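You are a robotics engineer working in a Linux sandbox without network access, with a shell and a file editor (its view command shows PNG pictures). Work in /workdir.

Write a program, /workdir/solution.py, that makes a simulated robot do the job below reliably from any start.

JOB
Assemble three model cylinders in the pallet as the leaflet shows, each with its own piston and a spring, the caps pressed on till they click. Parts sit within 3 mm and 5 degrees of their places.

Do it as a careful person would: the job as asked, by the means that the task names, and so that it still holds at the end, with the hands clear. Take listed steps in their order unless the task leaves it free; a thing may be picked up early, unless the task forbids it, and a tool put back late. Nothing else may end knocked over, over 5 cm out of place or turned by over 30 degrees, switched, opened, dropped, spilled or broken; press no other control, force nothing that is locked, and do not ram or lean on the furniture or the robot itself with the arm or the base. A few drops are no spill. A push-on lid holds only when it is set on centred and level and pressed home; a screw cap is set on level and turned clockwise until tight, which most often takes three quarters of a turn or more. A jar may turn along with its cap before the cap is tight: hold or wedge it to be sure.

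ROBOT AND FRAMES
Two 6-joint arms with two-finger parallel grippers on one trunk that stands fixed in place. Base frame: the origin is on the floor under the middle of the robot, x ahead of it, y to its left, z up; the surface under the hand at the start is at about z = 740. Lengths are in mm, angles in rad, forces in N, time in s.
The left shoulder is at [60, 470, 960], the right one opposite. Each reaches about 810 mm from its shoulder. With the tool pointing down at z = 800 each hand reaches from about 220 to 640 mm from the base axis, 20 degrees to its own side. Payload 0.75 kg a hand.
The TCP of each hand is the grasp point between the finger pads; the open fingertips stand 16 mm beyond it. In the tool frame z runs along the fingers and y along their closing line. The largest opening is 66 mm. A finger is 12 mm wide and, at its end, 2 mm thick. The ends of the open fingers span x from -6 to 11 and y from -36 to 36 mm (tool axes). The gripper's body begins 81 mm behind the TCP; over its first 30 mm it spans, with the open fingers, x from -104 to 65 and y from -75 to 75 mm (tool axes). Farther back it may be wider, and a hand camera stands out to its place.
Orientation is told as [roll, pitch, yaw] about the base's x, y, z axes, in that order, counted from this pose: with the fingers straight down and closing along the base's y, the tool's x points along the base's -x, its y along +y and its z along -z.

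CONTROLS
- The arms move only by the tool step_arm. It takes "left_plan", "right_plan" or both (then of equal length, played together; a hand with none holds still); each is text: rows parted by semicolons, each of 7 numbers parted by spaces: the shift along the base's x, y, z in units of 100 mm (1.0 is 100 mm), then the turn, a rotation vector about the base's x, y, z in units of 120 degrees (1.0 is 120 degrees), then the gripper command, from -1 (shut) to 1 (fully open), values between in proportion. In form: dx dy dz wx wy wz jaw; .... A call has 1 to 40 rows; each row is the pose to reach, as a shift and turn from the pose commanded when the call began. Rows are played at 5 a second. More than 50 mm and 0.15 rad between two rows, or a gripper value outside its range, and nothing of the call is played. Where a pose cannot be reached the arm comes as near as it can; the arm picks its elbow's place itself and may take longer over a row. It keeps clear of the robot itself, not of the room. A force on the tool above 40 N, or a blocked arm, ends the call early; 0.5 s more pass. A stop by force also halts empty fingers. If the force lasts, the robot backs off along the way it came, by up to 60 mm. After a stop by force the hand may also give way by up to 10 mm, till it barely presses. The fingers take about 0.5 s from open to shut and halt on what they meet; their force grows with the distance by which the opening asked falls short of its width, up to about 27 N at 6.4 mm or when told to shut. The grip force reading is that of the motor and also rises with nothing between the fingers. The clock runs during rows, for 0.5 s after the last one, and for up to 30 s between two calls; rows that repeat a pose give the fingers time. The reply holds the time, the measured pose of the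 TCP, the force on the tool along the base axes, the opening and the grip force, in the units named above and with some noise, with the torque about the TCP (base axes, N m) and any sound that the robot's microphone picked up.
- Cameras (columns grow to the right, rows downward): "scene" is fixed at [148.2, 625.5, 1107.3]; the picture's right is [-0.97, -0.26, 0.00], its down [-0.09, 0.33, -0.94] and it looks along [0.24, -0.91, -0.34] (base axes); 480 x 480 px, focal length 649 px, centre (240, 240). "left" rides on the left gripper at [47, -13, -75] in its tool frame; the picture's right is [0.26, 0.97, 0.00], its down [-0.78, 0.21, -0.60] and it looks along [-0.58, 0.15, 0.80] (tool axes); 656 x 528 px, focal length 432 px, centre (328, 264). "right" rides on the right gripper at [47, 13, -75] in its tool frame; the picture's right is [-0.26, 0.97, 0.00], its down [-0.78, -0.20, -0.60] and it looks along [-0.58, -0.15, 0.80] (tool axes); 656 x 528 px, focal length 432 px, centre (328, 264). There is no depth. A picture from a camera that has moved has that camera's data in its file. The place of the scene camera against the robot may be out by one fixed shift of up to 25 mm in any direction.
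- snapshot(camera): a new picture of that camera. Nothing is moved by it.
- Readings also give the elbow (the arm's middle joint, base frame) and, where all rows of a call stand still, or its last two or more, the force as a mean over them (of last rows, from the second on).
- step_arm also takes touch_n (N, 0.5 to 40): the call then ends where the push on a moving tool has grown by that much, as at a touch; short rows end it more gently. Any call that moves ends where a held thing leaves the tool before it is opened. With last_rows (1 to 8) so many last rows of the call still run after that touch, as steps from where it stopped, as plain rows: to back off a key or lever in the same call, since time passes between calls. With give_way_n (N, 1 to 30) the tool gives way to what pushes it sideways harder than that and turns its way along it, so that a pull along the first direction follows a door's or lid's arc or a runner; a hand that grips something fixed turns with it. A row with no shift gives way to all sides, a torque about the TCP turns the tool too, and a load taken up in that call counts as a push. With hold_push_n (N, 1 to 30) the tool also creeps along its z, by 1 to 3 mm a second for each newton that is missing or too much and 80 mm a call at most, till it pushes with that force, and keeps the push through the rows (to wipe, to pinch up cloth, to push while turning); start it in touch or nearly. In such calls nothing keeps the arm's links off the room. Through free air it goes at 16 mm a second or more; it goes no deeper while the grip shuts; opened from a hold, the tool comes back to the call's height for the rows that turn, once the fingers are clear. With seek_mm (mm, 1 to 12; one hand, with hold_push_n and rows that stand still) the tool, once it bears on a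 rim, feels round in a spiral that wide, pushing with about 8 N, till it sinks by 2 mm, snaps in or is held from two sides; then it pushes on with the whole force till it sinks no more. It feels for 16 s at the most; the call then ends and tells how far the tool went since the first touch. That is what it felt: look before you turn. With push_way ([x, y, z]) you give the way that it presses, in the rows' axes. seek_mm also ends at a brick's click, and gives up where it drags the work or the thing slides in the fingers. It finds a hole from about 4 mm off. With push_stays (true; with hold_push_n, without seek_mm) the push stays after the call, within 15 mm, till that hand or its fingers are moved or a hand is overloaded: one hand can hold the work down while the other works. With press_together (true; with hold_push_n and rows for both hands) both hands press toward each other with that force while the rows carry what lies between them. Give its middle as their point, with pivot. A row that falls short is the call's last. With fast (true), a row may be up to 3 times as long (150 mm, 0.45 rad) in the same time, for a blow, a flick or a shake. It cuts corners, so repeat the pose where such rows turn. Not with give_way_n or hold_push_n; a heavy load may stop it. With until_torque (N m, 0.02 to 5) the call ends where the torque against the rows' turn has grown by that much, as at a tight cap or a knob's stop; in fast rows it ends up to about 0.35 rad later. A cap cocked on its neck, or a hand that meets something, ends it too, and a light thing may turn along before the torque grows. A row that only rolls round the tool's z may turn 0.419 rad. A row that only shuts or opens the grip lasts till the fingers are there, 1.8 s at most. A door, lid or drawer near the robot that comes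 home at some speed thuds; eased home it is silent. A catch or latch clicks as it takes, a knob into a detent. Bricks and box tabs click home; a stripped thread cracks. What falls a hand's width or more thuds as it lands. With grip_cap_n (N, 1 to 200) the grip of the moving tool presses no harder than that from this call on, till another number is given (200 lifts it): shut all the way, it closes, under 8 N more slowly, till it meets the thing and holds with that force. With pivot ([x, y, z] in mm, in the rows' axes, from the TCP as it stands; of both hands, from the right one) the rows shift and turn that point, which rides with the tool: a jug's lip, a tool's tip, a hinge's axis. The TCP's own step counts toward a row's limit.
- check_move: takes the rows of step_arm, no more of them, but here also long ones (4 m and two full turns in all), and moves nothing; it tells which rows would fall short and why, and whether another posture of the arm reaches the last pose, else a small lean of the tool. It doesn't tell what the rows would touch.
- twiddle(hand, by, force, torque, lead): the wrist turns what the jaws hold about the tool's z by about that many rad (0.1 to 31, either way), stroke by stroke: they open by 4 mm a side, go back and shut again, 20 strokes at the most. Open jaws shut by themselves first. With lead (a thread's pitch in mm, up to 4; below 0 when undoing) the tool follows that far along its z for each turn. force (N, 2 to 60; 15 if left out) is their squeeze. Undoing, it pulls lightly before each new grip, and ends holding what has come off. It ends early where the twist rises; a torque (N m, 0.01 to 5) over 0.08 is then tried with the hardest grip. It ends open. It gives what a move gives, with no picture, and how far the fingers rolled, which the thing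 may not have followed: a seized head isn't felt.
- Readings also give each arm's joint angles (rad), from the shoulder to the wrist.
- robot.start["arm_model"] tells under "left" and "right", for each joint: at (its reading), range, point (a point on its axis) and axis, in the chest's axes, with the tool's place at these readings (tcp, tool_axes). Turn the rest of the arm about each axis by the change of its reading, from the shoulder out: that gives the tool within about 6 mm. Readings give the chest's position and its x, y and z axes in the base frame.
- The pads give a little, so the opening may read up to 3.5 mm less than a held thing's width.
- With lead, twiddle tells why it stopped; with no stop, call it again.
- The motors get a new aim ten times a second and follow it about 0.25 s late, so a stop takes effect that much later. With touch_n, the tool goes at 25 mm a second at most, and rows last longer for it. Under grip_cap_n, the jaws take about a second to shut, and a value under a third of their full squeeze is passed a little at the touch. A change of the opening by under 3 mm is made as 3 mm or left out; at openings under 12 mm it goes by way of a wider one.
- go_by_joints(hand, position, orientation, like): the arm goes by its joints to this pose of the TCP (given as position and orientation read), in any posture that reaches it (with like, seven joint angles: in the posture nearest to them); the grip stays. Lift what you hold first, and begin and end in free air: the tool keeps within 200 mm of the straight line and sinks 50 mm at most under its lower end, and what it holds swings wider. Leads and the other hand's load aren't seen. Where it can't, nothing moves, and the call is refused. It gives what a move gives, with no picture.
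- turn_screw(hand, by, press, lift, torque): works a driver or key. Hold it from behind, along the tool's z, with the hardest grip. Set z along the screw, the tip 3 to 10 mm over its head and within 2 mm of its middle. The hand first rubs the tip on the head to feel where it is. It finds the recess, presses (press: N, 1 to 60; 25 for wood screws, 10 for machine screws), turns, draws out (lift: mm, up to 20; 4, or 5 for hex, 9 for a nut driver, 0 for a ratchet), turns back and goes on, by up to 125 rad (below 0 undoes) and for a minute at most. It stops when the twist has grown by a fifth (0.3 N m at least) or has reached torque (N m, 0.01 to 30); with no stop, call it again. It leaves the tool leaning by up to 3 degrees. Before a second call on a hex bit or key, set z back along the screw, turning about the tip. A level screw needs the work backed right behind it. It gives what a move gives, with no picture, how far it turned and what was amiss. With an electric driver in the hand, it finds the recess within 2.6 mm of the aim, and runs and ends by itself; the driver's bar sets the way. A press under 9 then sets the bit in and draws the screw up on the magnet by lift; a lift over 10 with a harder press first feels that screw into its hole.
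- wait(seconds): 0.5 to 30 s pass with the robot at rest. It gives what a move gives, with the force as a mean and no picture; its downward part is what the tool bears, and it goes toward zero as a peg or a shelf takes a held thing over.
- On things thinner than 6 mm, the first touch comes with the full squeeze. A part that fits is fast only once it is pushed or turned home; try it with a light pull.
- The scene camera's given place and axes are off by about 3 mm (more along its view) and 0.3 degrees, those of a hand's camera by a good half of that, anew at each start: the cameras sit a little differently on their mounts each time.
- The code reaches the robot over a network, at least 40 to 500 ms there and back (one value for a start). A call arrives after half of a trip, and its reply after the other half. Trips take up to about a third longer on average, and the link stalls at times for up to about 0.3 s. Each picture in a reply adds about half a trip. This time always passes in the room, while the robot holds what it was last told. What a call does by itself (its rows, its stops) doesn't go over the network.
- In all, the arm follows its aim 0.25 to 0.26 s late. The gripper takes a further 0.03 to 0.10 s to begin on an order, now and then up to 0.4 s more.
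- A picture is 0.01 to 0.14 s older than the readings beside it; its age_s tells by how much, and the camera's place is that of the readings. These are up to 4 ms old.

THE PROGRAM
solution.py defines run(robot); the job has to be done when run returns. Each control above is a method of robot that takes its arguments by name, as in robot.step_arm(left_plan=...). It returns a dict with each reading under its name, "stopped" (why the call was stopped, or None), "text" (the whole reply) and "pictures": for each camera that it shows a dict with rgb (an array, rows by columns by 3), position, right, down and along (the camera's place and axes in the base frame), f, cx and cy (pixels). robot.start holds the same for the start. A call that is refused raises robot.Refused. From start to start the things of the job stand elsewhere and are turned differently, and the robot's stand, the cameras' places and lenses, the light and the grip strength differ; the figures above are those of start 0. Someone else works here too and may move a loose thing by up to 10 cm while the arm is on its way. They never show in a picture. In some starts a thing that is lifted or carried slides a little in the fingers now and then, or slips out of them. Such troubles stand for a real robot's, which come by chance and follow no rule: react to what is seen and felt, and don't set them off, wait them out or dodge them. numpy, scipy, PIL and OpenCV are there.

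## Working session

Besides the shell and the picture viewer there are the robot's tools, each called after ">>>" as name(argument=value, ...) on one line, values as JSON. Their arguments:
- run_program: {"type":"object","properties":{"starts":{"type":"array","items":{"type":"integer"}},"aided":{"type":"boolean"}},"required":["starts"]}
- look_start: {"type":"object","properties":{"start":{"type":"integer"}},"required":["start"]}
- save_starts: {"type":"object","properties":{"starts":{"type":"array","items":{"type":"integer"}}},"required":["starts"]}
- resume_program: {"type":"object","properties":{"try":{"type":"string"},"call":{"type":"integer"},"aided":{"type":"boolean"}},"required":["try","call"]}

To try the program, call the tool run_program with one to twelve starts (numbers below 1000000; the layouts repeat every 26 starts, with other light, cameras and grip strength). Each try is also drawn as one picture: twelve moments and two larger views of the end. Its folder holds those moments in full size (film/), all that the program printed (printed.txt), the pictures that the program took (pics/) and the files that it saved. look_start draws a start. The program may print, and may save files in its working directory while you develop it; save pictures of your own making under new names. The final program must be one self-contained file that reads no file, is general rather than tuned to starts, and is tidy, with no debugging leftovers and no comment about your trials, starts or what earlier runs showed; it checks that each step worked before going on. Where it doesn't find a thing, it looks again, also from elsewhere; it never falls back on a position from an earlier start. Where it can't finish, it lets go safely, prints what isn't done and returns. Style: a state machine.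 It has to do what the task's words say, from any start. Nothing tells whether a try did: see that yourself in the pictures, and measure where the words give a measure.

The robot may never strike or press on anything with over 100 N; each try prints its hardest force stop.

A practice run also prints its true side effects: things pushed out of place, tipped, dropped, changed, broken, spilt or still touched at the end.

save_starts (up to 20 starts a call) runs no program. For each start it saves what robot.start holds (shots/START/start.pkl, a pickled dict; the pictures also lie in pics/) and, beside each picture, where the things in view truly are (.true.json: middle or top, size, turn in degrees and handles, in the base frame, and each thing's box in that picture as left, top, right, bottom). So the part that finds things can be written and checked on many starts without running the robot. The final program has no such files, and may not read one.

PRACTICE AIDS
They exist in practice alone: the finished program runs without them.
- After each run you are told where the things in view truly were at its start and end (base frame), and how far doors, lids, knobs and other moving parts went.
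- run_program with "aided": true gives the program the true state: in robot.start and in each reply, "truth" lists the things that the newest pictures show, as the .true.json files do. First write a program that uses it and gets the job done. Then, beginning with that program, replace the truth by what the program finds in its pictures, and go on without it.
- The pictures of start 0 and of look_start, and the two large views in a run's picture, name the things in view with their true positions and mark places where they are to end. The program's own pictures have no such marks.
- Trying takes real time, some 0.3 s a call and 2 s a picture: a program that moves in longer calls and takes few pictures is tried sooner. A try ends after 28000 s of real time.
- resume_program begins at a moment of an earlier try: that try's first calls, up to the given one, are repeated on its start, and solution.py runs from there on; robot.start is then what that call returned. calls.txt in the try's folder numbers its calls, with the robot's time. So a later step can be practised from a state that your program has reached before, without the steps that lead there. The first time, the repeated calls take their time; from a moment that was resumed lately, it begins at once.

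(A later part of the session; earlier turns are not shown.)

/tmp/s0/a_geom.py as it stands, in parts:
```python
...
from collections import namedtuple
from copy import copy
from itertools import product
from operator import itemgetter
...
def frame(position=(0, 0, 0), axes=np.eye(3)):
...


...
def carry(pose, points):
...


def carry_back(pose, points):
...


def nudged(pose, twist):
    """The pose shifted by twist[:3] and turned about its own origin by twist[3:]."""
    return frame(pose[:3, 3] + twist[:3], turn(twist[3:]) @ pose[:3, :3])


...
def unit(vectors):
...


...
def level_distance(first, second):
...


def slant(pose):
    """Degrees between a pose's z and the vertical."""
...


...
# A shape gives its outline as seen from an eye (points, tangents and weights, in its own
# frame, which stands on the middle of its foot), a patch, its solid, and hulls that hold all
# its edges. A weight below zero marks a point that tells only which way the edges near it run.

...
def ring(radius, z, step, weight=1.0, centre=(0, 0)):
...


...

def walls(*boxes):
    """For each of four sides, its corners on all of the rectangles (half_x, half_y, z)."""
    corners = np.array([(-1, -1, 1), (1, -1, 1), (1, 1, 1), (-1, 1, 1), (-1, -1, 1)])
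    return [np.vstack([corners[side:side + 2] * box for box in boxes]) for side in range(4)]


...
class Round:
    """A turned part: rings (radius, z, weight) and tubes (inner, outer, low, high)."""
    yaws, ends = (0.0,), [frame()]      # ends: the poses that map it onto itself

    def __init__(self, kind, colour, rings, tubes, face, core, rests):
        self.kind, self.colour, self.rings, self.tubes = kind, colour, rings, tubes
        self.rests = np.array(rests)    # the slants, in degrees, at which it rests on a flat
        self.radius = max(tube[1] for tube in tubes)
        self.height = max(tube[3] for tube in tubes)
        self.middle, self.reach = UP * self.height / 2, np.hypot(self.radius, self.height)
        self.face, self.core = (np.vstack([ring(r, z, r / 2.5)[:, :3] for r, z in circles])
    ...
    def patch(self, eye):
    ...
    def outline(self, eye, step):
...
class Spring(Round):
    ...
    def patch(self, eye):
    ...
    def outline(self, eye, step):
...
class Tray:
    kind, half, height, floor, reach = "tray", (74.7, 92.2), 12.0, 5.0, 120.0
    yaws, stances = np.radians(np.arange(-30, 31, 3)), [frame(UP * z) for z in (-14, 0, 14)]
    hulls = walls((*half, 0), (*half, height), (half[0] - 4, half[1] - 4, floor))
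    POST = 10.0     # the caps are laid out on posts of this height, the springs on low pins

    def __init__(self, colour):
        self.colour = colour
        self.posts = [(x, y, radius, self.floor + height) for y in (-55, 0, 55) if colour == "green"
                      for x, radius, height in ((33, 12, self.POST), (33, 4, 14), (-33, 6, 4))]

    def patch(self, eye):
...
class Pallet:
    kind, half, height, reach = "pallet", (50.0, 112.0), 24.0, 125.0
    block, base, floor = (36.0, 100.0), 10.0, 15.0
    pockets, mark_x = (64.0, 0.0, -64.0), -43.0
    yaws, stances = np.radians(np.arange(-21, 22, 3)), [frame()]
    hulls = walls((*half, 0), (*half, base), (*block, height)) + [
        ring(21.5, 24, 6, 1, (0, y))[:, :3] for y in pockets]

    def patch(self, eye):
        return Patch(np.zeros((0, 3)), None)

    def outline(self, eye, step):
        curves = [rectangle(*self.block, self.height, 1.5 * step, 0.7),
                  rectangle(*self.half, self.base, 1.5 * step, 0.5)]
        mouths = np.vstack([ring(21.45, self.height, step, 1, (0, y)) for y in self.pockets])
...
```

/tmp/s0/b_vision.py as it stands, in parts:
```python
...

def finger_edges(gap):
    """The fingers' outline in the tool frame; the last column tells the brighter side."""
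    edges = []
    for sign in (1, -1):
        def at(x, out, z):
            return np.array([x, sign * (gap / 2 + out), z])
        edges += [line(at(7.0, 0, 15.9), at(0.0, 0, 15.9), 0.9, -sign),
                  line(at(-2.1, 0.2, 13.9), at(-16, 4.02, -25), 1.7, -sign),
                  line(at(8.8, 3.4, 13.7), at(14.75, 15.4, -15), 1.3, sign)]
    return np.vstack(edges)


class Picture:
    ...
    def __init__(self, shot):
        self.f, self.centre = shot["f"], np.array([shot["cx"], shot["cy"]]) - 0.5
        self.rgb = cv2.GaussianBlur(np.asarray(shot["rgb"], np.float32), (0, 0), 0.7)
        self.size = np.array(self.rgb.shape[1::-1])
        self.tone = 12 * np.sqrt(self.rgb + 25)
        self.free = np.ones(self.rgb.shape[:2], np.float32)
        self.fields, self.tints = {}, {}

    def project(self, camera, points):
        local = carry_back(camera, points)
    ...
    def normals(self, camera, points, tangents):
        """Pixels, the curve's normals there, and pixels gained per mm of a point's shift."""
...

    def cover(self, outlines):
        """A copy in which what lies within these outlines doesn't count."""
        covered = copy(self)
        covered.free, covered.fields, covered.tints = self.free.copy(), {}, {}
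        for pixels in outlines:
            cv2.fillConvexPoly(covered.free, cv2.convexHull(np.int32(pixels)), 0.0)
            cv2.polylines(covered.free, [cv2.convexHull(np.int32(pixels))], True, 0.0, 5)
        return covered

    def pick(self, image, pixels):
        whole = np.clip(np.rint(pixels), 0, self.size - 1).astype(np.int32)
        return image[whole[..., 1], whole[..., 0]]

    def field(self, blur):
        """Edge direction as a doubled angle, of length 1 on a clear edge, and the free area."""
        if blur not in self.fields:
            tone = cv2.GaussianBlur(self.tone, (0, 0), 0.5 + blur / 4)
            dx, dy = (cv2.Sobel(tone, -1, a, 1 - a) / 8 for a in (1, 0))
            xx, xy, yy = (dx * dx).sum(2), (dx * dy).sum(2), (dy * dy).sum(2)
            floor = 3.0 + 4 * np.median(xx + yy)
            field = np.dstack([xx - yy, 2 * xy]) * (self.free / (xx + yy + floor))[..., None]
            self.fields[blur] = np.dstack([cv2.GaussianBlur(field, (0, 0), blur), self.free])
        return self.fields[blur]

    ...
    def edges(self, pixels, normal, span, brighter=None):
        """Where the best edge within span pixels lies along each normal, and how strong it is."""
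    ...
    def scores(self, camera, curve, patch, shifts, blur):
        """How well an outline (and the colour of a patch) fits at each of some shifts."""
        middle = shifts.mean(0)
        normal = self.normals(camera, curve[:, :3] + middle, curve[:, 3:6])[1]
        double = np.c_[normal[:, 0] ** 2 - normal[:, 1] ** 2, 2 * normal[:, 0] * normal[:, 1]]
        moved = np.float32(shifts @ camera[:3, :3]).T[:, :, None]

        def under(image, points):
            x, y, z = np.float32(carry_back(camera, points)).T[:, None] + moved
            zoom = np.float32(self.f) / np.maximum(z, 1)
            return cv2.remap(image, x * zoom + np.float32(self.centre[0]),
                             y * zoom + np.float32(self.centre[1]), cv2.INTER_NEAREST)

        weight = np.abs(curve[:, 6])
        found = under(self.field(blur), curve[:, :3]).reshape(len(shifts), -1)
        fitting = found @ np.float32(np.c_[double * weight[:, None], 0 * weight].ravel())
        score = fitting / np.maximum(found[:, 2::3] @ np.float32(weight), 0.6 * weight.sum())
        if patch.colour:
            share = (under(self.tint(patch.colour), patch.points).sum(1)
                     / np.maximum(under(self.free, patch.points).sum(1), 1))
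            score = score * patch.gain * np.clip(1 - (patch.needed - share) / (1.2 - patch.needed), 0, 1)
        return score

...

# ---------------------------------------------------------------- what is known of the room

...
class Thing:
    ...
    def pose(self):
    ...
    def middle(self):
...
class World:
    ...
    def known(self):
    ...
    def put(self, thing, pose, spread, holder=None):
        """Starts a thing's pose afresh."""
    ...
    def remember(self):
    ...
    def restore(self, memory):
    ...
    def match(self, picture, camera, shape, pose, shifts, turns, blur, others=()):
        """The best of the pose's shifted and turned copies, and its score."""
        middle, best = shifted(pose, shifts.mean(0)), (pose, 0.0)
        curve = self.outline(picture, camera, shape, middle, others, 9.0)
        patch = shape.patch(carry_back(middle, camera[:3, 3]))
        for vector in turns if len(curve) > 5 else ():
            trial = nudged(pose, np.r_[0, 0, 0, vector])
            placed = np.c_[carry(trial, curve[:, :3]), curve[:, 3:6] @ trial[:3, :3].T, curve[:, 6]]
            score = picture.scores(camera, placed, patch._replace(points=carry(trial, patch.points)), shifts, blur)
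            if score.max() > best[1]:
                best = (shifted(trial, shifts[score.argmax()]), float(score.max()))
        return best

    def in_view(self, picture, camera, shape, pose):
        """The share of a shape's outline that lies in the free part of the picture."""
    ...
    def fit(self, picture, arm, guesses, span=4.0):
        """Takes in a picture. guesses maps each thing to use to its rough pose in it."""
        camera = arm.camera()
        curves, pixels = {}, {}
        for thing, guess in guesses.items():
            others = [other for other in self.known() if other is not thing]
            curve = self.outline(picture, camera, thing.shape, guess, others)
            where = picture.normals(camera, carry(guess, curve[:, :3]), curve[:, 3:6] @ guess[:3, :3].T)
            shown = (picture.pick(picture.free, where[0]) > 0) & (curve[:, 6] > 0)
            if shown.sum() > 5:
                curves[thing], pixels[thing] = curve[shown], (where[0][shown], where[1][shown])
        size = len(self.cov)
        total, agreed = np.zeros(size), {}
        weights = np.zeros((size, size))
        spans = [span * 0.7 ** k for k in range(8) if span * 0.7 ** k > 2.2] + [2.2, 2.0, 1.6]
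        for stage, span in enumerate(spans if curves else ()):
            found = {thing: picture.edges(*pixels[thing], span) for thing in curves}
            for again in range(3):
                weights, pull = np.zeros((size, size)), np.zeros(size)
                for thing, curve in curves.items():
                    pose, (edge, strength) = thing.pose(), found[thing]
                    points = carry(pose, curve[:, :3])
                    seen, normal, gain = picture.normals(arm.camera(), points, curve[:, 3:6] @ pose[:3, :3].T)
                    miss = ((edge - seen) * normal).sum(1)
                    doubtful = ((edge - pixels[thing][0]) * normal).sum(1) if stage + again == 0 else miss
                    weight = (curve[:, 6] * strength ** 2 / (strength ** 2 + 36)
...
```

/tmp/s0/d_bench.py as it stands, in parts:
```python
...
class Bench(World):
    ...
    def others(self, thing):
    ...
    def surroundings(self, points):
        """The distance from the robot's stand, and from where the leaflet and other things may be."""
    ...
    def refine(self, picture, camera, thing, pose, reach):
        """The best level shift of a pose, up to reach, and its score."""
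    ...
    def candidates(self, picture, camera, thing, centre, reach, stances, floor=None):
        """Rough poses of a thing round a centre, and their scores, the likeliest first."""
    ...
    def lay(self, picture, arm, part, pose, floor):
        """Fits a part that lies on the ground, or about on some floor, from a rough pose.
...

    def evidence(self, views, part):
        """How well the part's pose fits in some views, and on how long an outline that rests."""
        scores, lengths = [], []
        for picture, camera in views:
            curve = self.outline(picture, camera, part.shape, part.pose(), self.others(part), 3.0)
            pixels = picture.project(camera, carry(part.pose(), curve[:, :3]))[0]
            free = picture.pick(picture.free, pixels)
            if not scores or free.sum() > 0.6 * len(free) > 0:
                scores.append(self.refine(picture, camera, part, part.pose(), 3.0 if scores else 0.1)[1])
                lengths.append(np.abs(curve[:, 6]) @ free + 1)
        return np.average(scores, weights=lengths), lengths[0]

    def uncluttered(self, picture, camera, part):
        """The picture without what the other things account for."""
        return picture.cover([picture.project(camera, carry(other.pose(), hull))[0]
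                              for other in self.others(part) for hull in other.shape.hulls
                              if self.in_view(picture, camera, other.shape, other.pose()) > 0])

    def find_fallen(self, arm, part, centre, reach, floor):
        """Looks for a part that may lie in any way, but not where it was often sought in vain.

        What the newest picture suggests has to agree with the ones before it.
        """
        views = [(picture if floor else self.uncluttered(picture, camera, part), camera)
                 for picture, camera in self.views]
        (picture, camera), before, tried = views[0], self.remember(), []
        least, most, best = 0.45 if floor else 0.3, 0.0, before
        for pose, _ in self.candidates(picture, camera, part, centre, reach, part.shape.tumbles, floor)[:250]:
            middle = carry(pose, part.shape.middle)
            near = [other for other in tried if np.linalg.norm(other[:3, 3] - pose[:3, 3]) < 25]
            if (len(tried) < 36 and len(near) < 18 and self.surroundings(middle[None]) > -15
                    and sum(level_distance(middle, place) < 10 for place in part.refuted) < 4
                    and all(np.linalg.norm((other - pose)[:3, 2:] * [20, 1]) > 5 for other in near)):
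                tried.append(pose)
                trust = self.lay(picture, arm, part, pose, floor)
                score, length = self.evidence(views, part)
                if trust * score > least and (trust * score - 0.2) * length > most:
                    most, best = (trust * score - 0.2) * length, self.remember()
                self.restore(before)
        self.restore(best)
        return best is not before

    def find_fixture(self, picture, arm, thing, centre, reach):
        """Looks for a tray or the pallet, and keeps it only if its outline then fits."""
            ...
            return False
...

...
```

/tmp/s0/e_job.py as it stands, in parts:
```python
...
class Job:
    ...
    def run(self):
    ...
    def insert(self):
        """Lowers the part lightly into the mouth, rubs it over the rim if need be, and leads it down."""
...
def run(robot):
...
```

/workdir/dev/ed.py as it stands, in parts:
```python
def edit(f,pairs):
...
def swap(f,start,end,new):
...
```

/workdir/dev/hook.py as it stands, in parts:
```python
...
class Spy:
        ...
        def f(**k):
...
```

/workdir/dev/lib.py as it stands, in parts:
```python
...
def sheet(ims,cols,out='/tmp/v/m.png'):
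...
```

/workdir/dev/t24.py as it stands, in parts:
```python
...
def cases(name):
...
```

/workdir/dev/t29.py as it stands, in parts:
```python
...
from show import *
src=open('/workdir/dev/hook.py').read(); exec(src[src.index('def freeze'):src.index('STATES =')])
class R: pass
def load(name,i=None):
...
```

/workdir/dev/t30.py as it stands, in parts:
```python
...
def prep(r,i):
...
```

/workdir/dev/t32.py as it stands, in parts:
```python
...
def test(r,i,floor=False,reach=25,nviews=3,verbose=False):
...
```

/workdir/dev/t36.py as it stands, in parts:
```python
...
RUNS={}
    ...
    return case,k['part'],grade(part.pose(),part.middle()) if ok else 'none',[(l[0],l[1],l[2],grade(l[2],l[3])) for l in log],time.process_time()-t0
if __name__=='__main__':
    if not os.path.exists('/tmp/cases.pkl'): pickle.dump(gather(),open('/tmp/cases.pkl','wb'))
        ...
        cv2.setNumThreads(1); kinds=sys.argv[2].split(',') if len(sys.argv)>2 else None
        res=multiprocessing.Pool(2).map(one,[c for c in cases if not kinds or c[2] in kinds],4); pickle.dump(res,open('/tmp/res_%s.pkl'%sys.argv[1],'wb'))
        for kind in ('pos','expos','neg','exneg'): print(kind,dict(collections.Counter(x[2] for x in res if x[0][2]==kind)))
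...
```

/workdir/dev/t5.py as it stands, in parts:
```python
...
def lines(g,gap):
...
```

View /tmp/v/m.png

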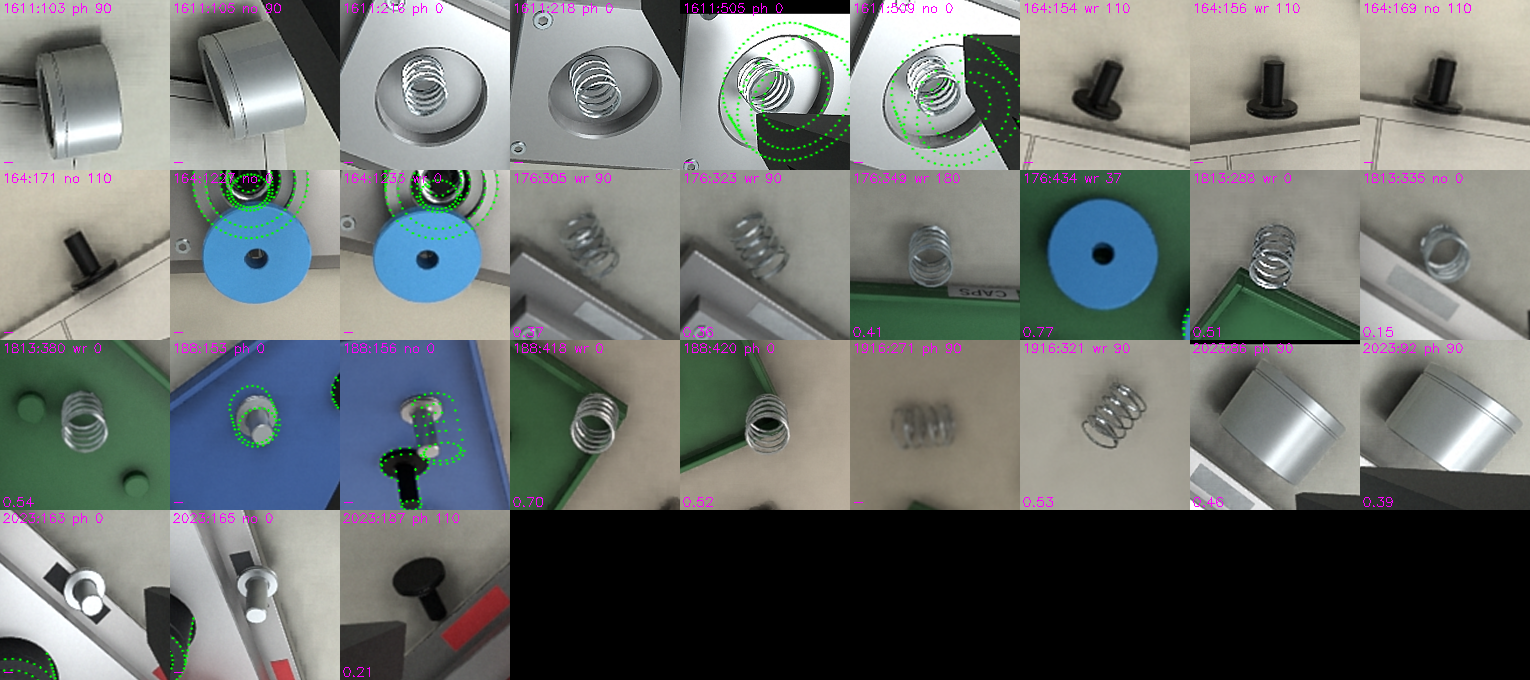

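```bash
cd /workdir && cat > /tmp/e1.py <<'E'
import sys; sys.path.insert(0,'/workdir/dev')
from ed import *
swap('b_vision.py','    def cover(self','    def pick(self','''    def inside(self, corners):
        mask, hull = np.zeros(self.free.shape, np.uint8), cv2.convexHull(np.int32(corners))
        return cv2.polylines(cv2.fillConvexPoly(mask, hull, 1), [hull], True, 1, 5) > 0

    def cover(self, hulls, walls):
        """A copy without soft shadows, without what is in the hulls, and without the walls' lines."""
        covered = copy(self)
        covered.free, covered.fields, covered.tints = self.free.copy(), {}, {}
        covered.tone = 1.5 * (self.tone - cv2.GaussianBlur(self.tone, (0, 0), 3.0))
        for corners in hulls:
            covered.free[self.inside(corners)] = 0
        covered.walls = [(self.inside(corners), doubled(unit(corners[1] - corners[0]))) for corners in walls]
        return covered

''')
edit('b_vision.py',[("self.fields, self.tints = {}, {}\n\n    def project","self.fields, self.tints, self.walls = {}, {}, []\n\n    def project"),
("""            self.fields[blur] = np.dstack([cv2""","""            for inside, along in self.walls:
                field[inside] *= np.clip(2.7 + 3.3 * unit(field[inside]) @ along, 0, 1)[:, None]
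            self.fields[blur] = np.dstack([cv2"""),
("        double = np.c_[normal[:, 0] ** 2 - normal[:, 1] ** 2, 2 * normal[:, 0] * normal[:, 1]]\n",""),
("np.c_[double * weight[:, None], 0 * weight]","np.c_[doubled(normal) * weight[:, None], 0 * weight]"),
("def finger_edges(gap):",'''def doubled(direction):
    """A picture's direction at twice its angle, so that opposite ones are alike."""
    x, y = direction.T
    return np.array([x * x - y * y, 2 * x * y]).T


def finger_edges(gap):''')])
swap('d_bench.py','        return picture.cover([','    def find_fallen','''        hulls, walls = [], []
        for other in self.others(part):
            if self.in_view(picture, camera, other.shape, other.pose()) > 0:
                for found, sets in ((hulls, other.shape.hulls), (walls, other.shape.walls)):
                    found += [picture.project(camera, carry(other.pose(), corners))[0] for corners in sets]
        return picture.cover(hulls, walls)

''')
edit('d_bench.py',[("self.surroundings(middle[None]) > -15","self.surroundings(middle[None]) > -35")])
edit('a_geom.py',[("def walls(*boxes)","def sides(*boxes)"),
("    hulls = walls((*half, 0), (*half, height), (half[0] - 4, half[1] - 4, floor))","    hulls, walls = [], sides((*half, 0), (*half, height), (half[0] - 4, half[1] - 4, floor))"),
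("""    hulls = walls((*half, 0), (*half, base), (*block, height)) + [
        ring(21.5, 24, 6, 1, (0, y))[:, :3] for y in pockets]""","""    hulls = [ring(21.5, 24, 6, 1, (0, y))[:, :3] for y in pockets]
    walls = sides((*half, 0), (*half, base), (*block, height))"""),
("    yaws, ends = (0.0,), [frame()]      # ends","    yaws, walls, ends = (0.0,), [], [frame()]      # ends"),
("a patch, its solid, and hulls that hold all\n# its edges. A weight below zero marks a point that tells only which way the edges near it run.",
 "a patch, its solid, and hulls and straight\n# walls that hold all its edges. A weight below zero marks a point that tells only which way the\n# edges near it run.")])
E
python3 /tmp/e1.py; cd dev; python3 - <<'E'
import pickle,collections,numpy as np
res=pickle.load(open('/tmp/res_base.pkl','rb')); cnt=collections.Counter(); keep=[]
for x in res:
    name,i,kind,centre,reach,c,tilt=x[0]
    if 'pos' in kind:
        if name=='016_start11' and 'spring' in x[1] and abs(tilt)<3 and 750<c[2]<770 and x[2]!='ok': continue
        if name=='018_start8' and 153<=i<=189: continue
        sig=(name,x[1],kind,tuple((c/25).round())); cnt[sig]+=1
        if cnt[sig]>2: continue
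    elif kind=='neg':
        cnt[name,x[2]]+=1
        if cnt[name,x[2]]>7: continue
    keep.append(x)
pickle.dump([x[0] for x in keep],open('/tmp/cases.pkl','wb')); pickle.dump(keep,open('/tmp/res_base.pkl','wb'))
for kind in ('pos','expos','neg','exneg'): print(kind,dict(collections.Counter(x[2] for x in keep if x[0][2]==kind)))
print(sum(x[4] for x in keep))
E
export OMP_NUM_THREADS=1 OPENBLAS_NUM_THREADS=1; rm -rf /tmp/s1; cp -r ../src /tmp/s1;  SRCDIR=/tmp/s1 python3 t36.py v1 > /tmp/v1.txt 2>&1; cat /tmp/v1.txt
```

```text
pos {'phantom': 6, 'none': 4, 'ok': 34, 'wrong': 8}
expos {'none': 6, 'ok': 47, 'wrong': 4, 'phantom': 1}
neg {'phantom': 9, 'none': 19}
exneg {'none': 8, 'phantom': 10}
1401.7596961029992
Still running in the background as job /tmp/bash_jobs.1000/22f93c8d58fa (pid 6160).
```

```bash
cat /tmp/v1.txt; cd /workdir/dev; python3 t37.py v1 2
```

```text
Counter({'expos': 58, 'pos': 52, 'neg': 28, 'exneg': 18})
pos {'phantom': 3, 'ok': 40, 'wrong': 5, 'none': 4}
expos {'ok': 52, 'phantom': 1, 'wrong': 5}
neg {'phantom': 9, 'none': 19}
exneg {'none': 14, 'phantom': 4}
cpu 1406 01611:103:sil:phantom 01611:113:sil:phantom 0164:154:pis:wrong 0164:1233:cap:none 0164:1235:cap:wrong 0176:305:spr:none 0176:323:spr:none 0176:349:spr:wrong 0176:434:cap:wrong 01813:288:spr:wrong 01813:380:spr:wrong 0188:420:spr:wrong 01916:271:spr:none 01916:321:spr:wrong 01918:239:spr:wrong 02022:429:spr:wrong 02023:86:sil:phantom 02023:92:sil:phantom
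18
```

View /tmp/v/m.png

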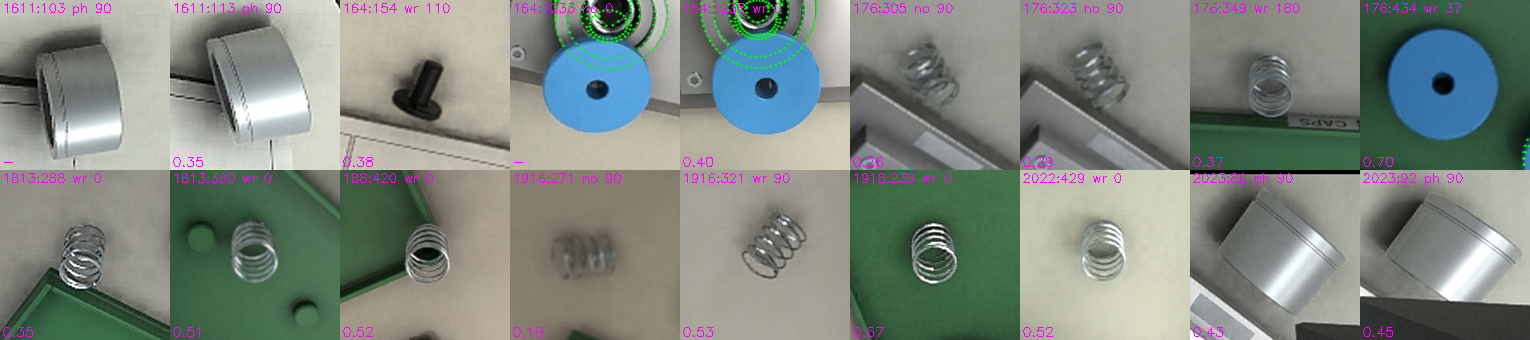

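```bash
cd /workdir/dev && cat > t38.py <<'E'
from t36 import *
res=pickle.load(open('/tmp/res_%s.pkl'%sys.argv[1],'rb')); ims=[]; R={}
for case,pname,g,log,_ in res:
    name,i,kind,centre,reach,c,tilt=case
    if g not in sys.argv[2].split(','): continue
    r=R.setdefault(name,Run(name)) if name not in R else R[name]
    l=max([l for l in log if l[3]==g],key=lambda l:(l[0]*l[1][0]-.2)*l[1][1])
    k,b,pic,part,arm=prep(r,i); c=carry(l[2],part.shape.middle); cam=k['cam']; d=carry_back(cam,c)[2]; u=pic.project(cam,c)[0]; px=170; z=px/(2*32*pic.f/d); M=np.array([[z,0,px/2-z*u[0]],[0,z,px/2-z*u[1]]])
    im=cv2.warpAffine(r.rgb(i),M,(px,px),flags=cv2.INTER_CUBIC)
    cv=b.outline(pic,cam,part.shape,l[2],b.known(),4.0); u,zz=pic.project(cam,carry(l[2],cv[:,:3]))
    for p in u[zz>20]@M[:,:2].T+M[:,2]: cv2.circle(im,(int(p[0]*16),int(p[1]*16)),10,(255,255,0),-1,cv2.LINE_AA,4)
    cv2.putText(im,'%s:%d %s %s'%(name[1:3]+name[9:],i,pname[:3],kind),(2,12),0,.42,(255,0,255)); cv2.putText(im,'%.2f %.2f t%d'%(l[0],l[1][0],slant(l[2])),(2,px-4),0,.45,(255,0,255)); ims.append(im)
print(len(ims)); sheet(ims,9)
E
python3 t38.py v1 phantom,wrong
```

```text
27
```

View /tmp/v/m.png

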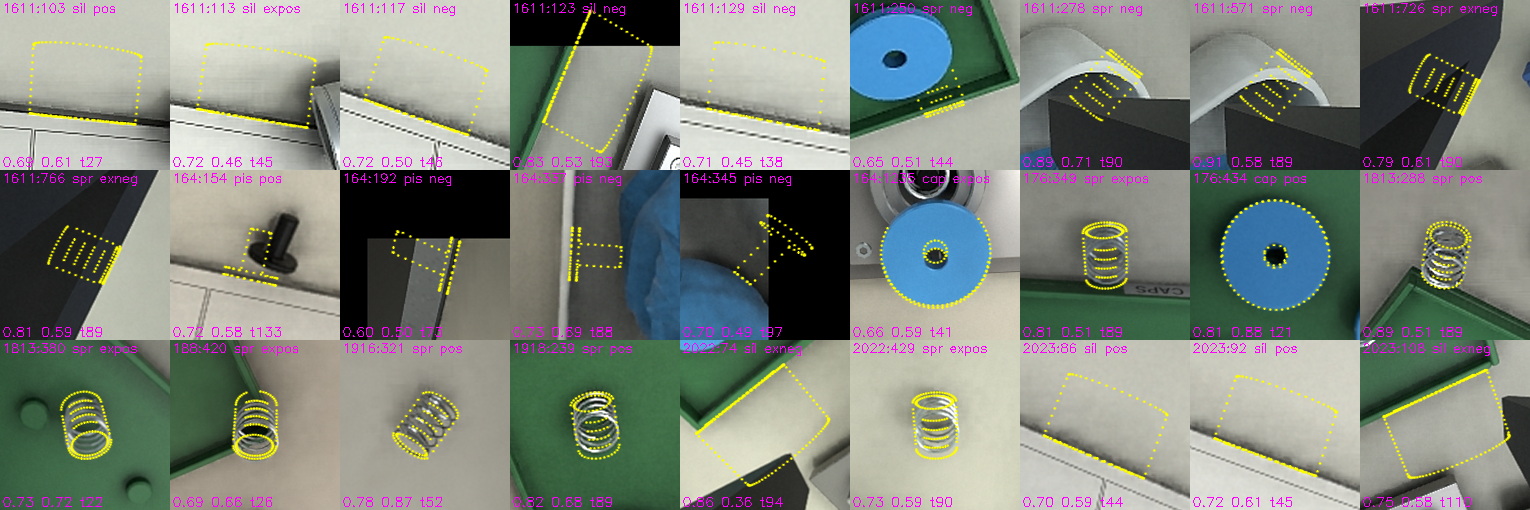

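```bash
cd /workdir/dev && cat > t39.py <<'E'
"""features of dumped candidates"""
from t36 import *
def feats(x):
    case,pname,g,log,_=x; name,i=case[:2]
    if name not in RUNS: RUNS.clear(); RUNS[name]=Run(name)
    k,b,part,arm,key=test(RUNS[name],i); views=[(b.uncluttered(p,c,part),c) for p,c in b.views]; out=[]
    for trust,(score,length),pose,grade in log:
        if trust*score<0.15: continue
        b.put(part,pose,np.zeros(6)); F=[]
        for pic,cam in views:
            curve=b.outline(pic,cam,part.shape,pose,b.others(part),3.0); free=pic.pick(pic.free,pic.project(cam,carry(pose,curve[:,:3]))[0])
            if F and not free.sum()>0.6*len(free)>0: continue
            p,s=b.refine(pic,cam,part,pose,3.0 if F else .1)
            pix,n,_=pic.normals(cam,carry(p,curve[:,:3]),curve[:,3:6]@p[:3,:3].T); f=pic.pick(pic.field(1.0),pix); d=doubled(n)
            near=np.exp(-((pix[:,None]-pix[None])**2).sum(2)/(2*2.5**2))*np.clip(d@d.T,0,1)
            F.append(dict(s=s,sup=(f[:,:2]*d).sum(1),free=f[:,2],w=np.abs(curve[:,6]),d=d,dens=near.sum(1)))
        out.append((trust,grade,slant(pose),F))
    return case,pname,out
if __name__=='__main__':
    cv2.setNumThreads(1); pickle.dump(multiprocessing.Pool(2).map(feats,pickle.load(open('/tmp/res_%s.pkl'%sys.argv[1],'rb')),4),open('/tmp/feat.pkl','wb'))
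E
export OMP_NUM_THREADS=1 OPENBLAS_NUM_THREADS=1; time python3 t39.py v1; cat > t40.py <<'E'
import pickle,numpy as np,collections,sys
D=pickle.load(open('/tmp/feat.pkl','rb')); W=np.array([[np.cos(a),np.sin(a)] for a in np.arange(6)*np.pi/3])
def view(f,mix,power,dedupe):
    w=f['w']/(np.maximum(f['dens'],1)**dedupe); plain=(f['w']*f['sup']).sum()/max(f['w']@f['free'],.6*f['w'].sum()); gain=f['s']/plain if plain>.02 else 0
    gain=min(gain,1.6); mean=(w*f['sup']).sum()/max(w@f['free'],.6*w.sum())
    sh=w[:,None]*((1+f['d']@W.T)/2)**power; low=((f['sup']@sh)/np.maximum(f['free']@sh,.6*sh.sum(0))).min()
    return gain*((1-mix)*mean+mix*low), w@f['free']+1
def run(mix,power,dedupe,least,base=.2,show=False):
    C=collections.defaultdict(collections.Counter); Q=collections.defaultdict(list)
    for case,pname,L in D:
        best=(0,'none',0)
        for trust,grade,sl,F in L:
            if not len(F[0]['w']): continue
            v=np.array([view(f,mix,power,dedupe) for f in F]); q=trust*np.average(v[:,0],weights=v[:,1]); e=(q-base)*v[0,1]
            if q>least and e>best[0]: best=(e,grade,q)
        C[case[2]][best[1]]+=1; Q[best[1]].append((round(best[2],2),pname[:3]))
    print(mix,power,dedupe,least,' | '.join(k+' '+' '.join('%s%d'%(g[:2],C[k][g]) for g in ('ok','wrong','phantom','none')) for k in ('pos','expos','neg','exneg')))
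    if show:
        for g in ('ok','wrong','phantom'): print(g,sorted(Q[g])[:12] if g!='phantom' else sorted(Q[g])[::-1][:12])
if __name__=='__main__':
  run(0,1,0,.3)
  for mix in (0,.5,1):
    for power in (1,2):
        for dd in (0,1):
            if mix or power==1: run(mix,power,dd,.3-.1*mix,.2-.08*mix)
E
python3 t40.py
```

```text
0 1 0 0.3 pos ok39 wr6 ph3 no4 | expos ok52 wr5 ph1 no0 | neg ok0 wr0 ph8 no20 | exneg ok0 wr0 ph4 no14
0 1 0 0.3 pos ok39 wr6 ph3 no4 | expos ok52 wr5 ph1 no0 | neg ok0 wr0 ph8 no20 | exneg ok0 wr0 ph4 no14
0 1 1 0.3 pos ok43 wr3 ph0 no6 | expos ok54 wr4 ph0 no0 | neg ok0 wr0 ph1 no27 | exneg ok0 wr0 ph0 no18
0.5 1 0 0.25 pos ok43 wr7 ph1 no1 | expos ok52 wr5 ph0 no1 | neg ok0 wr0 ph2 no26 | exneg ok0 wr0 ph0 no18
0.5 1 1 0.25 pos ok43 wr5 ph0 no4 | expos ok53 wr4 ph0 no1 | neg ok0 wr0 ph0 no28 | exneg ok0 wr0 ph0 no18
0.5 2 0 0.25 pos ok42 wr6 ph1 no3 | expos ok53 wr4 ph0 no1 | neg ok0 wr0 ph0 no28 | exneg ok0 wr0 ph0 no18
0.5 2 1 0.25 pos ok43 wr5 ph0 no4 | expos ok52 wr4 ph0 no2 | neg ok0 wr0 ph0 no28 | exneg ok0 wr0 ph0 no18
1 1 0 0.19999999999999998 pos ok40 wr9 ph1 no2 | expos ok53 wr4 ph0 no1 | neg ok0 wr0 ph0 no28 | exneg ok0 wr0 ph0 no18
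1 1 1 0.19999999999999998 pos ok42 wr7 ph1 no2 | expos ok50 wr5 ph0 no3 | neg ok0 wr0 ph0 no28 | exneg ok0 wr0 ph0 no18
1 2 0 0.19999999999999998 pos ok41 wr8 ph1 no2 | expos ok49 wr6 ph0 no3 | neg ok0 wr0 ph0 no28 | exneg ok0 wr0 ph0 no18
1 2 1 0.19999999999999998 pos ok43 wr6 ph0 no3 | expos ok50 wr5 ph0 no3 | neg ok0 wr0 ph0 no28 | exneg ok0 wr0 ph0 no18
real	2m25.672s
user	3m39.722s
sys	0m4.983s
```

```bash
cd /workdir/dev && python3 - <<'E' | sed 's/np.float64//g; s/np.float32//g; s/[()]//g; s/, /,/g' | tr -d "'" | cut -c1-220
from t40 import *
run(0,1,1,.22,.15,True); run(.5,1,0,.18,.13,True); run(.5,1,1,.17,.13,True); run(.7,1,1,.15,.1,True)
E
```

```text
0 1 1 0.22 pos ok45 wr5 ph1 no1 | expos ok54 wr4 ph0 no0 | neg ok0 wr0 ph4 no24 | exneg ok0 wr0 ph1 no17
ok [0.28,spr,0.3,cap,0.32,sil,0.32,spr,0.33,spr,0.37,pis,0.38,pis,0.38,pis,0.38,spr,0.39,pis,0.39,spr,0.4,cap]
wrong [0.26,cap,0.28,spr,0.42,spr,0.42,spr,0.42,spr,0.44,spr,0.52,spr,0.54,spr,0.59,spr]
phantom [0.36,spr,0.26,spr,0.25,sil,0.25,sil,0.25,pis,0.23,sil]
0.5 1 0 0.18 pos ok43 wr7 ph1 no1 | expos ok53 wr5 ph0 no0 | neg ok0 wr0 ph5 no23 | exneg ok0 wr0 ph3 no15
ok [0.23,spr,0.25,spr,0.28,spr,0.29,cap,0.29,spr,0.31,sil,0.35,pis,0.35,spr,0.36,pis,0.36,spr,0.37,pis,0.38,spr]
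wrong [0.26,spr,0.27,cap,0.34,spr,0.37,spr,0.38,cap,0.39,spr,0.4,spr,0.42,spr,0.5,spr,0.51,spr,0.59,spr,0.7,cap]
phantom [0.33,sil,0.27,spr,0.27,spr,0.22,spr,0.22,sil,0.21,spr,0.21,spr,0.21,sil,0.19,sil]
0.5 1 1 0.17 pos ok45 wr6 ph1 no0 | expos ok53 wr5 ph0 no0 | neg ok0 wr0 ph1 no27 | exneg ok0 wr0 ph0 no18
ok [0.18,spr,0.19,spr,0.22,spr,0.24,spr,0.26,spr,0.27,cap,0.29,spr,0.3,sil,0.35,pis,0.35,pis,0.35,spr,0.36,pis]
wrong [0.25,cap,0.27,spr,0.36,spr,0.39,spr,0.4,spr,0.41,spr,0.41,spr,0.42,spr,0.48,spr,0.51,spr,0.56,spr]
phantom [0.2,sil,0.19,spr]
0.7 1 1 0.15 pos ok43 wr7 ph1 no1 | expos ok53 wr5 ph0 no0 | neg ok0 wr0 ph1 no27 | exneg ok0 wr0 ph0 no18
ok [0.18,spr,0.19,spr,0.21,spr,0.23,spr,0.25,spr,0.26,cap,0.28,sil,0.33,pis,0.34,pis,0.34,spr,0.36,pis,0.37,pis]
wrong [0.24,cap,0.26,spr,0.31,spr,0.33,spr,0.38,spr,0.4,spr,0.4,spr,0.4,spr,0.41,spr,0.46,spr,0.51,spr,0.54,spr]
phantom [0.2,sil,0.16,spr]
```

```bash
cd /workdir && cat > /tmp/e1.py <<'E'
import sys; sys.path.insert(0,'/workdir/dev')
from ed import *
swap('b_vision.py','    def inside(self','    def pick(self','')
edit('b_vision.py',[("self.fields, self.tints, self.walls = {}, {}, []","self.fields, self.tints = {}, {}"),
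("""            for inside, along in self.walls:
                field[inside] *= np.clip(2.7 + 3.3 * unit(field[inside]) @ along, 0, 1)[:, None]
            self.fields[blur] = np.dstack([cv2.GaussianBlur(field, (0, 0), blur), self.free])
        return self.fields[blur]
""","""            self.fields[blur] = np.dstack([cv2.GaussianBlur(self.sift(field), (0, 0), blur), self.free])
        return self.fields[blur]

    def sift(self, field):
        return field

    def weights(self, pixels, normal, weight):
        \"\"\"Columns of weights for an outline's points; the first one is for the whole outline.\"\"\"
        return np.abs(weight)[:, None]
"""),
("normal = self.normals(camera, curve[:, :3] + middle, curve[:, 3:6])[1]","pixels, normal, _ = self.normals(camera, curve[:, :3] + middle, curve[:, 3:6])"),
("""# ---------------------------------------------------------------- what is known of the room""",'''class Sifted(Picture):
    """A picture in which to find what is new: without soft shadows and the known things' edges."""
    WAYS = np.array([[np.cos(angle), np.sin(angle)] for angle in np.arange(6) * np.pi / 3])

    def __init__(self, picture):
        vars(self).update(vars(picture), free=picture.free.copy(), fields={}, tints={})
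        self.tone = 1.5 * (self.tone - cv2.GaussianBlur(self.tone, (0, 0), 3.0))
        self.ruled = np.zeros((*self.free.shape, 2), np.float32)

    @staticmethod
    def paint(image, corners, value, width):
        hull = cv2.convexHull(np.int32(np.rint(corners)))
        cv2.fillConvexPoly(image, hull, value)
        cv2.polylines(image, [hull], True, value, width)

    def cover(self, corners):
        """Nothing between these corners counts."""
        self.paint(self.free, corners, 0.0, 5)

    def rule_out(self, corners):
        """No edge between these corners counts that runs as from the first to the second."""
        self.paint(self.ruled, corners, doubled(unit(corners[1] - corners[0])).tolist(), 6)

    def sift(self, field):
        return field * np.clip(2.7 + 3.3 * (unit(field) * self.ruled).sum(2, keepdims=True), 0, 1)

    def weights(self, pixels, normal, weight):
        """Curves that fall together count once, and there is a column for each way of edge."""
        apart, double = pixels[:, None] - pixels, doubled(normal)
        near = np.exp(-(apart * normal).sum(2) ** 2 / 12 - (apart ** 2).sum(2) / 100)
        weight = np.abs(weight) / (near * np.maximum(double @ double.T, 0)).sum(1).clip(1)
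        return weight[:, None] * np.c_[np.ones(len(weight)), 1 + double @ self.WAYS.T]


# ---------------------------------------------------------------- what is known of the room''')])
swap('b_vision.py','        weight = np.abs(curve[:, 6])\n','        if patch.colour:','''        weights = np.float32(self.weights(pixels, normal, curve[:, 6]))
        found = under(self.field(blur), curve[:, :3]).reshape(len(shifts), -1)
        wanted = np.float32(np.c_[doubled(normal), np.zeros(len(curve))])[..., None] * weights[:, None]
        score = (found @ wanted.reshape(-1, weights.shape[1])
                 / np.maximum(found[:, 2::3] @ weights, 0.6 * weights.sum(0)))
        score = (score[:, 0] + score.min(1)) / 2
''')
edit('a_geom.py',[("from copy import copy\n","")])
swap('d_bench.py','    def evidence(self','    def find_fixture','''    def evidence(self, views, part):
        """How well the part's pose fits in some views, and on how long an outline that rests."""
        scores, lengths = [], []
        for picture, camera in views:
            curve = self.outline(picture, camera, part.shape, part.pose(), self.others(part), 3.0)
            pixels, normal, _ = picture.normals(camera, *placed(part.pose(), curve))
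            free = picture.pick(picture.free, pixels)
            if not scores or free.sum() > 0.6 * len(free) > 0:
                scores.append(self.refine(picture, camera, part, part.pose(), 3.0 if scores else 0.1)[1])
                lengths.append(picture.weights(pixels, normal, curve[:, 6])[:, 0] @ free + 0.2)
        return np.average(scores, weights=lengths), lengths[0]

    def sifted(self, picture, camera, part, on_top):
        """The picture without the other things or, if the part may be on top of one, their edges."""
        sifted = Sifted(picture)
        for other in self.others(part):
            shape, pose = other.shape, other.pose()
            if self.in_view(picture, camera, shape, pose) == 0:
                continue
            for corners in shape.walls:
                sifted.rule_out(picture.project(camera, carry(pose, corners))[0])
            for corners in () if on_top else shape.hulls:
                sifted.cover(picture.project(camera, carry(pose, corners))[0])
            curve = self.outline(picture, camera, shape, pose, (), 4.0)
            for pixel, (x, y), _ in zip(*picture.normals(camera, *placed(pose, curve))) if on_top else ():
                sifted.rule_out(pixel + np.outer((-2, 2), (-y, x)))
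        return sifted

    def find_fallen(self, arm, part, centre, reach, floor):
        """Looks for a part that may lie in any way, but not where it was often sought in vain.

        What the newest picture suggests has to agree with the ones before it.
        """
        views = [(self.sifted(picture, camera, part, bool(floor)), camera) for picture, camera in self.views]
        (picture, camera), before, tried = views[0], self.remember(), []
        least, most, best = 0.25 if floor else 0.19, 0.0, before
        for pose, _ in self.candidates(picture, camera, part, centre, reach, part.shape.tumbles, floor)[:250]:
            middle = carry(pose, part.shape.middle)
            near = [other for other in tried if np.linalg.norm(other[:3, 3] - pose[:3, 3]) < 25]
            if (len(tried) < 36 and len(near) < 18 and self.surroundings(middle[None]) > -35
                    and sum(level_distance(middle, place) < 10 for place in part.refuted) < 4
                    and all(np.linalg.norm((other - pose)[:3, 2:] * [20, 1]) > 5 for other in near)):
                tried.append(pose)
                trust = self.lay(picture, arm, part, pose, floor)
                score, length = self.evidence(views, part)
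                if trust * score > least and (trust * score - 0.13) * length > most:
                    most, best = (trust * score - 0.13) * length, self.remember()
                self.restore(before)
        self.restore(best)
        return best is not before

''')
edit('a_geom.py',[("def nudged(pose, twist):",'''def placed(pose, curve):
    """The points and tangents of a curve that is given in a pose's frame."""
    return carry(pose, curve[:, :3]), curve[:, 3:6] @ pose[:3, :3].T


def nudged(pose, twist):''')])
edit('b_vision.py',[("""            placed = np.c_[carry(trial, curve[:, :3]), curve[:, 3:6] @ trial[:3, :3].T, curve[:, 6]]
            score = picture.scores(camera, placed, patch._replace(points=carry(trial, patch.points)), shifts, blur)
""","""            score = picture.scores(camera, np.column_stack([*placed(trial, curve), curve[:, 6]]),
                                   patch._replace(points=carry(trial, patch.points)), shifts, blur)
"""),("where = picture.normals(camera, carry(guess, curve[:, :3]), curve[:, 3:6] @ guess[:3, :3].T)","where = picture.normals(camera, *placed(guess, curve))"),
("""                    points = carry(pose, curve[:, :3])
                    seen, normal, gain = picture.normals(arm.camera(), points, curve[:, 3:6] @ pose[:3, :3].T)
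""","""                    points, tangents = placed(pose, curve)
                    seen, normal, gain = picture.normals(arm.camera(), points, tangents)
""")])
E
python3 /tmp/e1.py; cd dev; sed -i 's/(l\[0\]\*l\[1\]\[0\]-.2)/(l[0]*l[1][0]-.13)/' t38.py; export OMP_NUM_THREADS=1 OPENBLAS_NUM_THREADS=1; rm -rf /tmp/s1; cp -r ../src /tmp/s1;  SRCDIR=/tmp/s1 python3 t36.py v2 > /tmp/v2.txt 2>&1; cat /tmp/v2.txt
```

```text
Still running in the background as job /tmp/bash_jobs.1000/41c1ed4a1d70 (pid 6441).
```

```bash
cat /tmp/v2.txt; cd /workdir/dev; python3 t38.py v2 phantom,wrong; python3 - <<'E'
import pickle,numpy as np,collections
res=pickle.load(open('/tmp/res_v2.pkl','rb')); rank=[]; 
for case,p,g,log,_ in res:
    if g=='ok':
        e=[(l[0]*l[1][0]-.13)*l[1][1] if l[3]=='ok' else -9 for l in log]; m=max(e); rank.append(min(i for i,x in enumerate(e) if x>0.9*m))
print(sorted(rank)[::-1][:30])
for gr in ('ok','phantom'): print(gr,sorted([round(float(max(l[0]*l[1][0] for l in log if l[3]==gr)),2) for case,p,g,log,_ in res if any(l[3]==gr for l in log)],reverse=gr!='ok')[:16])
E
```

```text
Counter({'expos': 58, 'pos': 52, 'neg': 28, 'exneg': 18})
pos {'phantom': 1, 'ok': 44, 'wrong': 6, 'none': 1}
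expos {'ok': 52, 'wrong': 6}
neg {'none': 28}
exneg {'none': 18}
cpu 1660 01611:103:sil:phantom 0164:1233:cap:wrong 0176:262:spr:wrong 0176:305:spr:wrong 0176:307:spr:wrong 0176:349:spr:wrong 01813:288:spr:wrong 01813:380:spr:wrong 0188:420:spr:wrong 01916:271:spr:none 01916:321:spr:wrong 01918:239:spr:wrong 02022:358:spr:wrong 02022:429:spr:wrong
13
[9, 9, 8, 7, 7, 7, 7, 6, 6, 6, 5, 4, 4, 4, 4, 3, 3, 3, 3, 3, 3, 3, 3, 3, 2, 2, 2, 2, 2, 2]
ok [0.17, 0.18, 0.21, 0.23, 0.23, 0.24, 0.27, 0.27, 0.3, 0.3, 0.3, 0.33, 0.35, 0.35, 0.35, 0.35]
phantom [0.59, 0.38, 0.24, 0.24, 0.2, 0.19, 0.19, 0.18, 0.18, 0.18, 0.18, 0.17, 0.17, 0.17, 0.17, 0.16]
```

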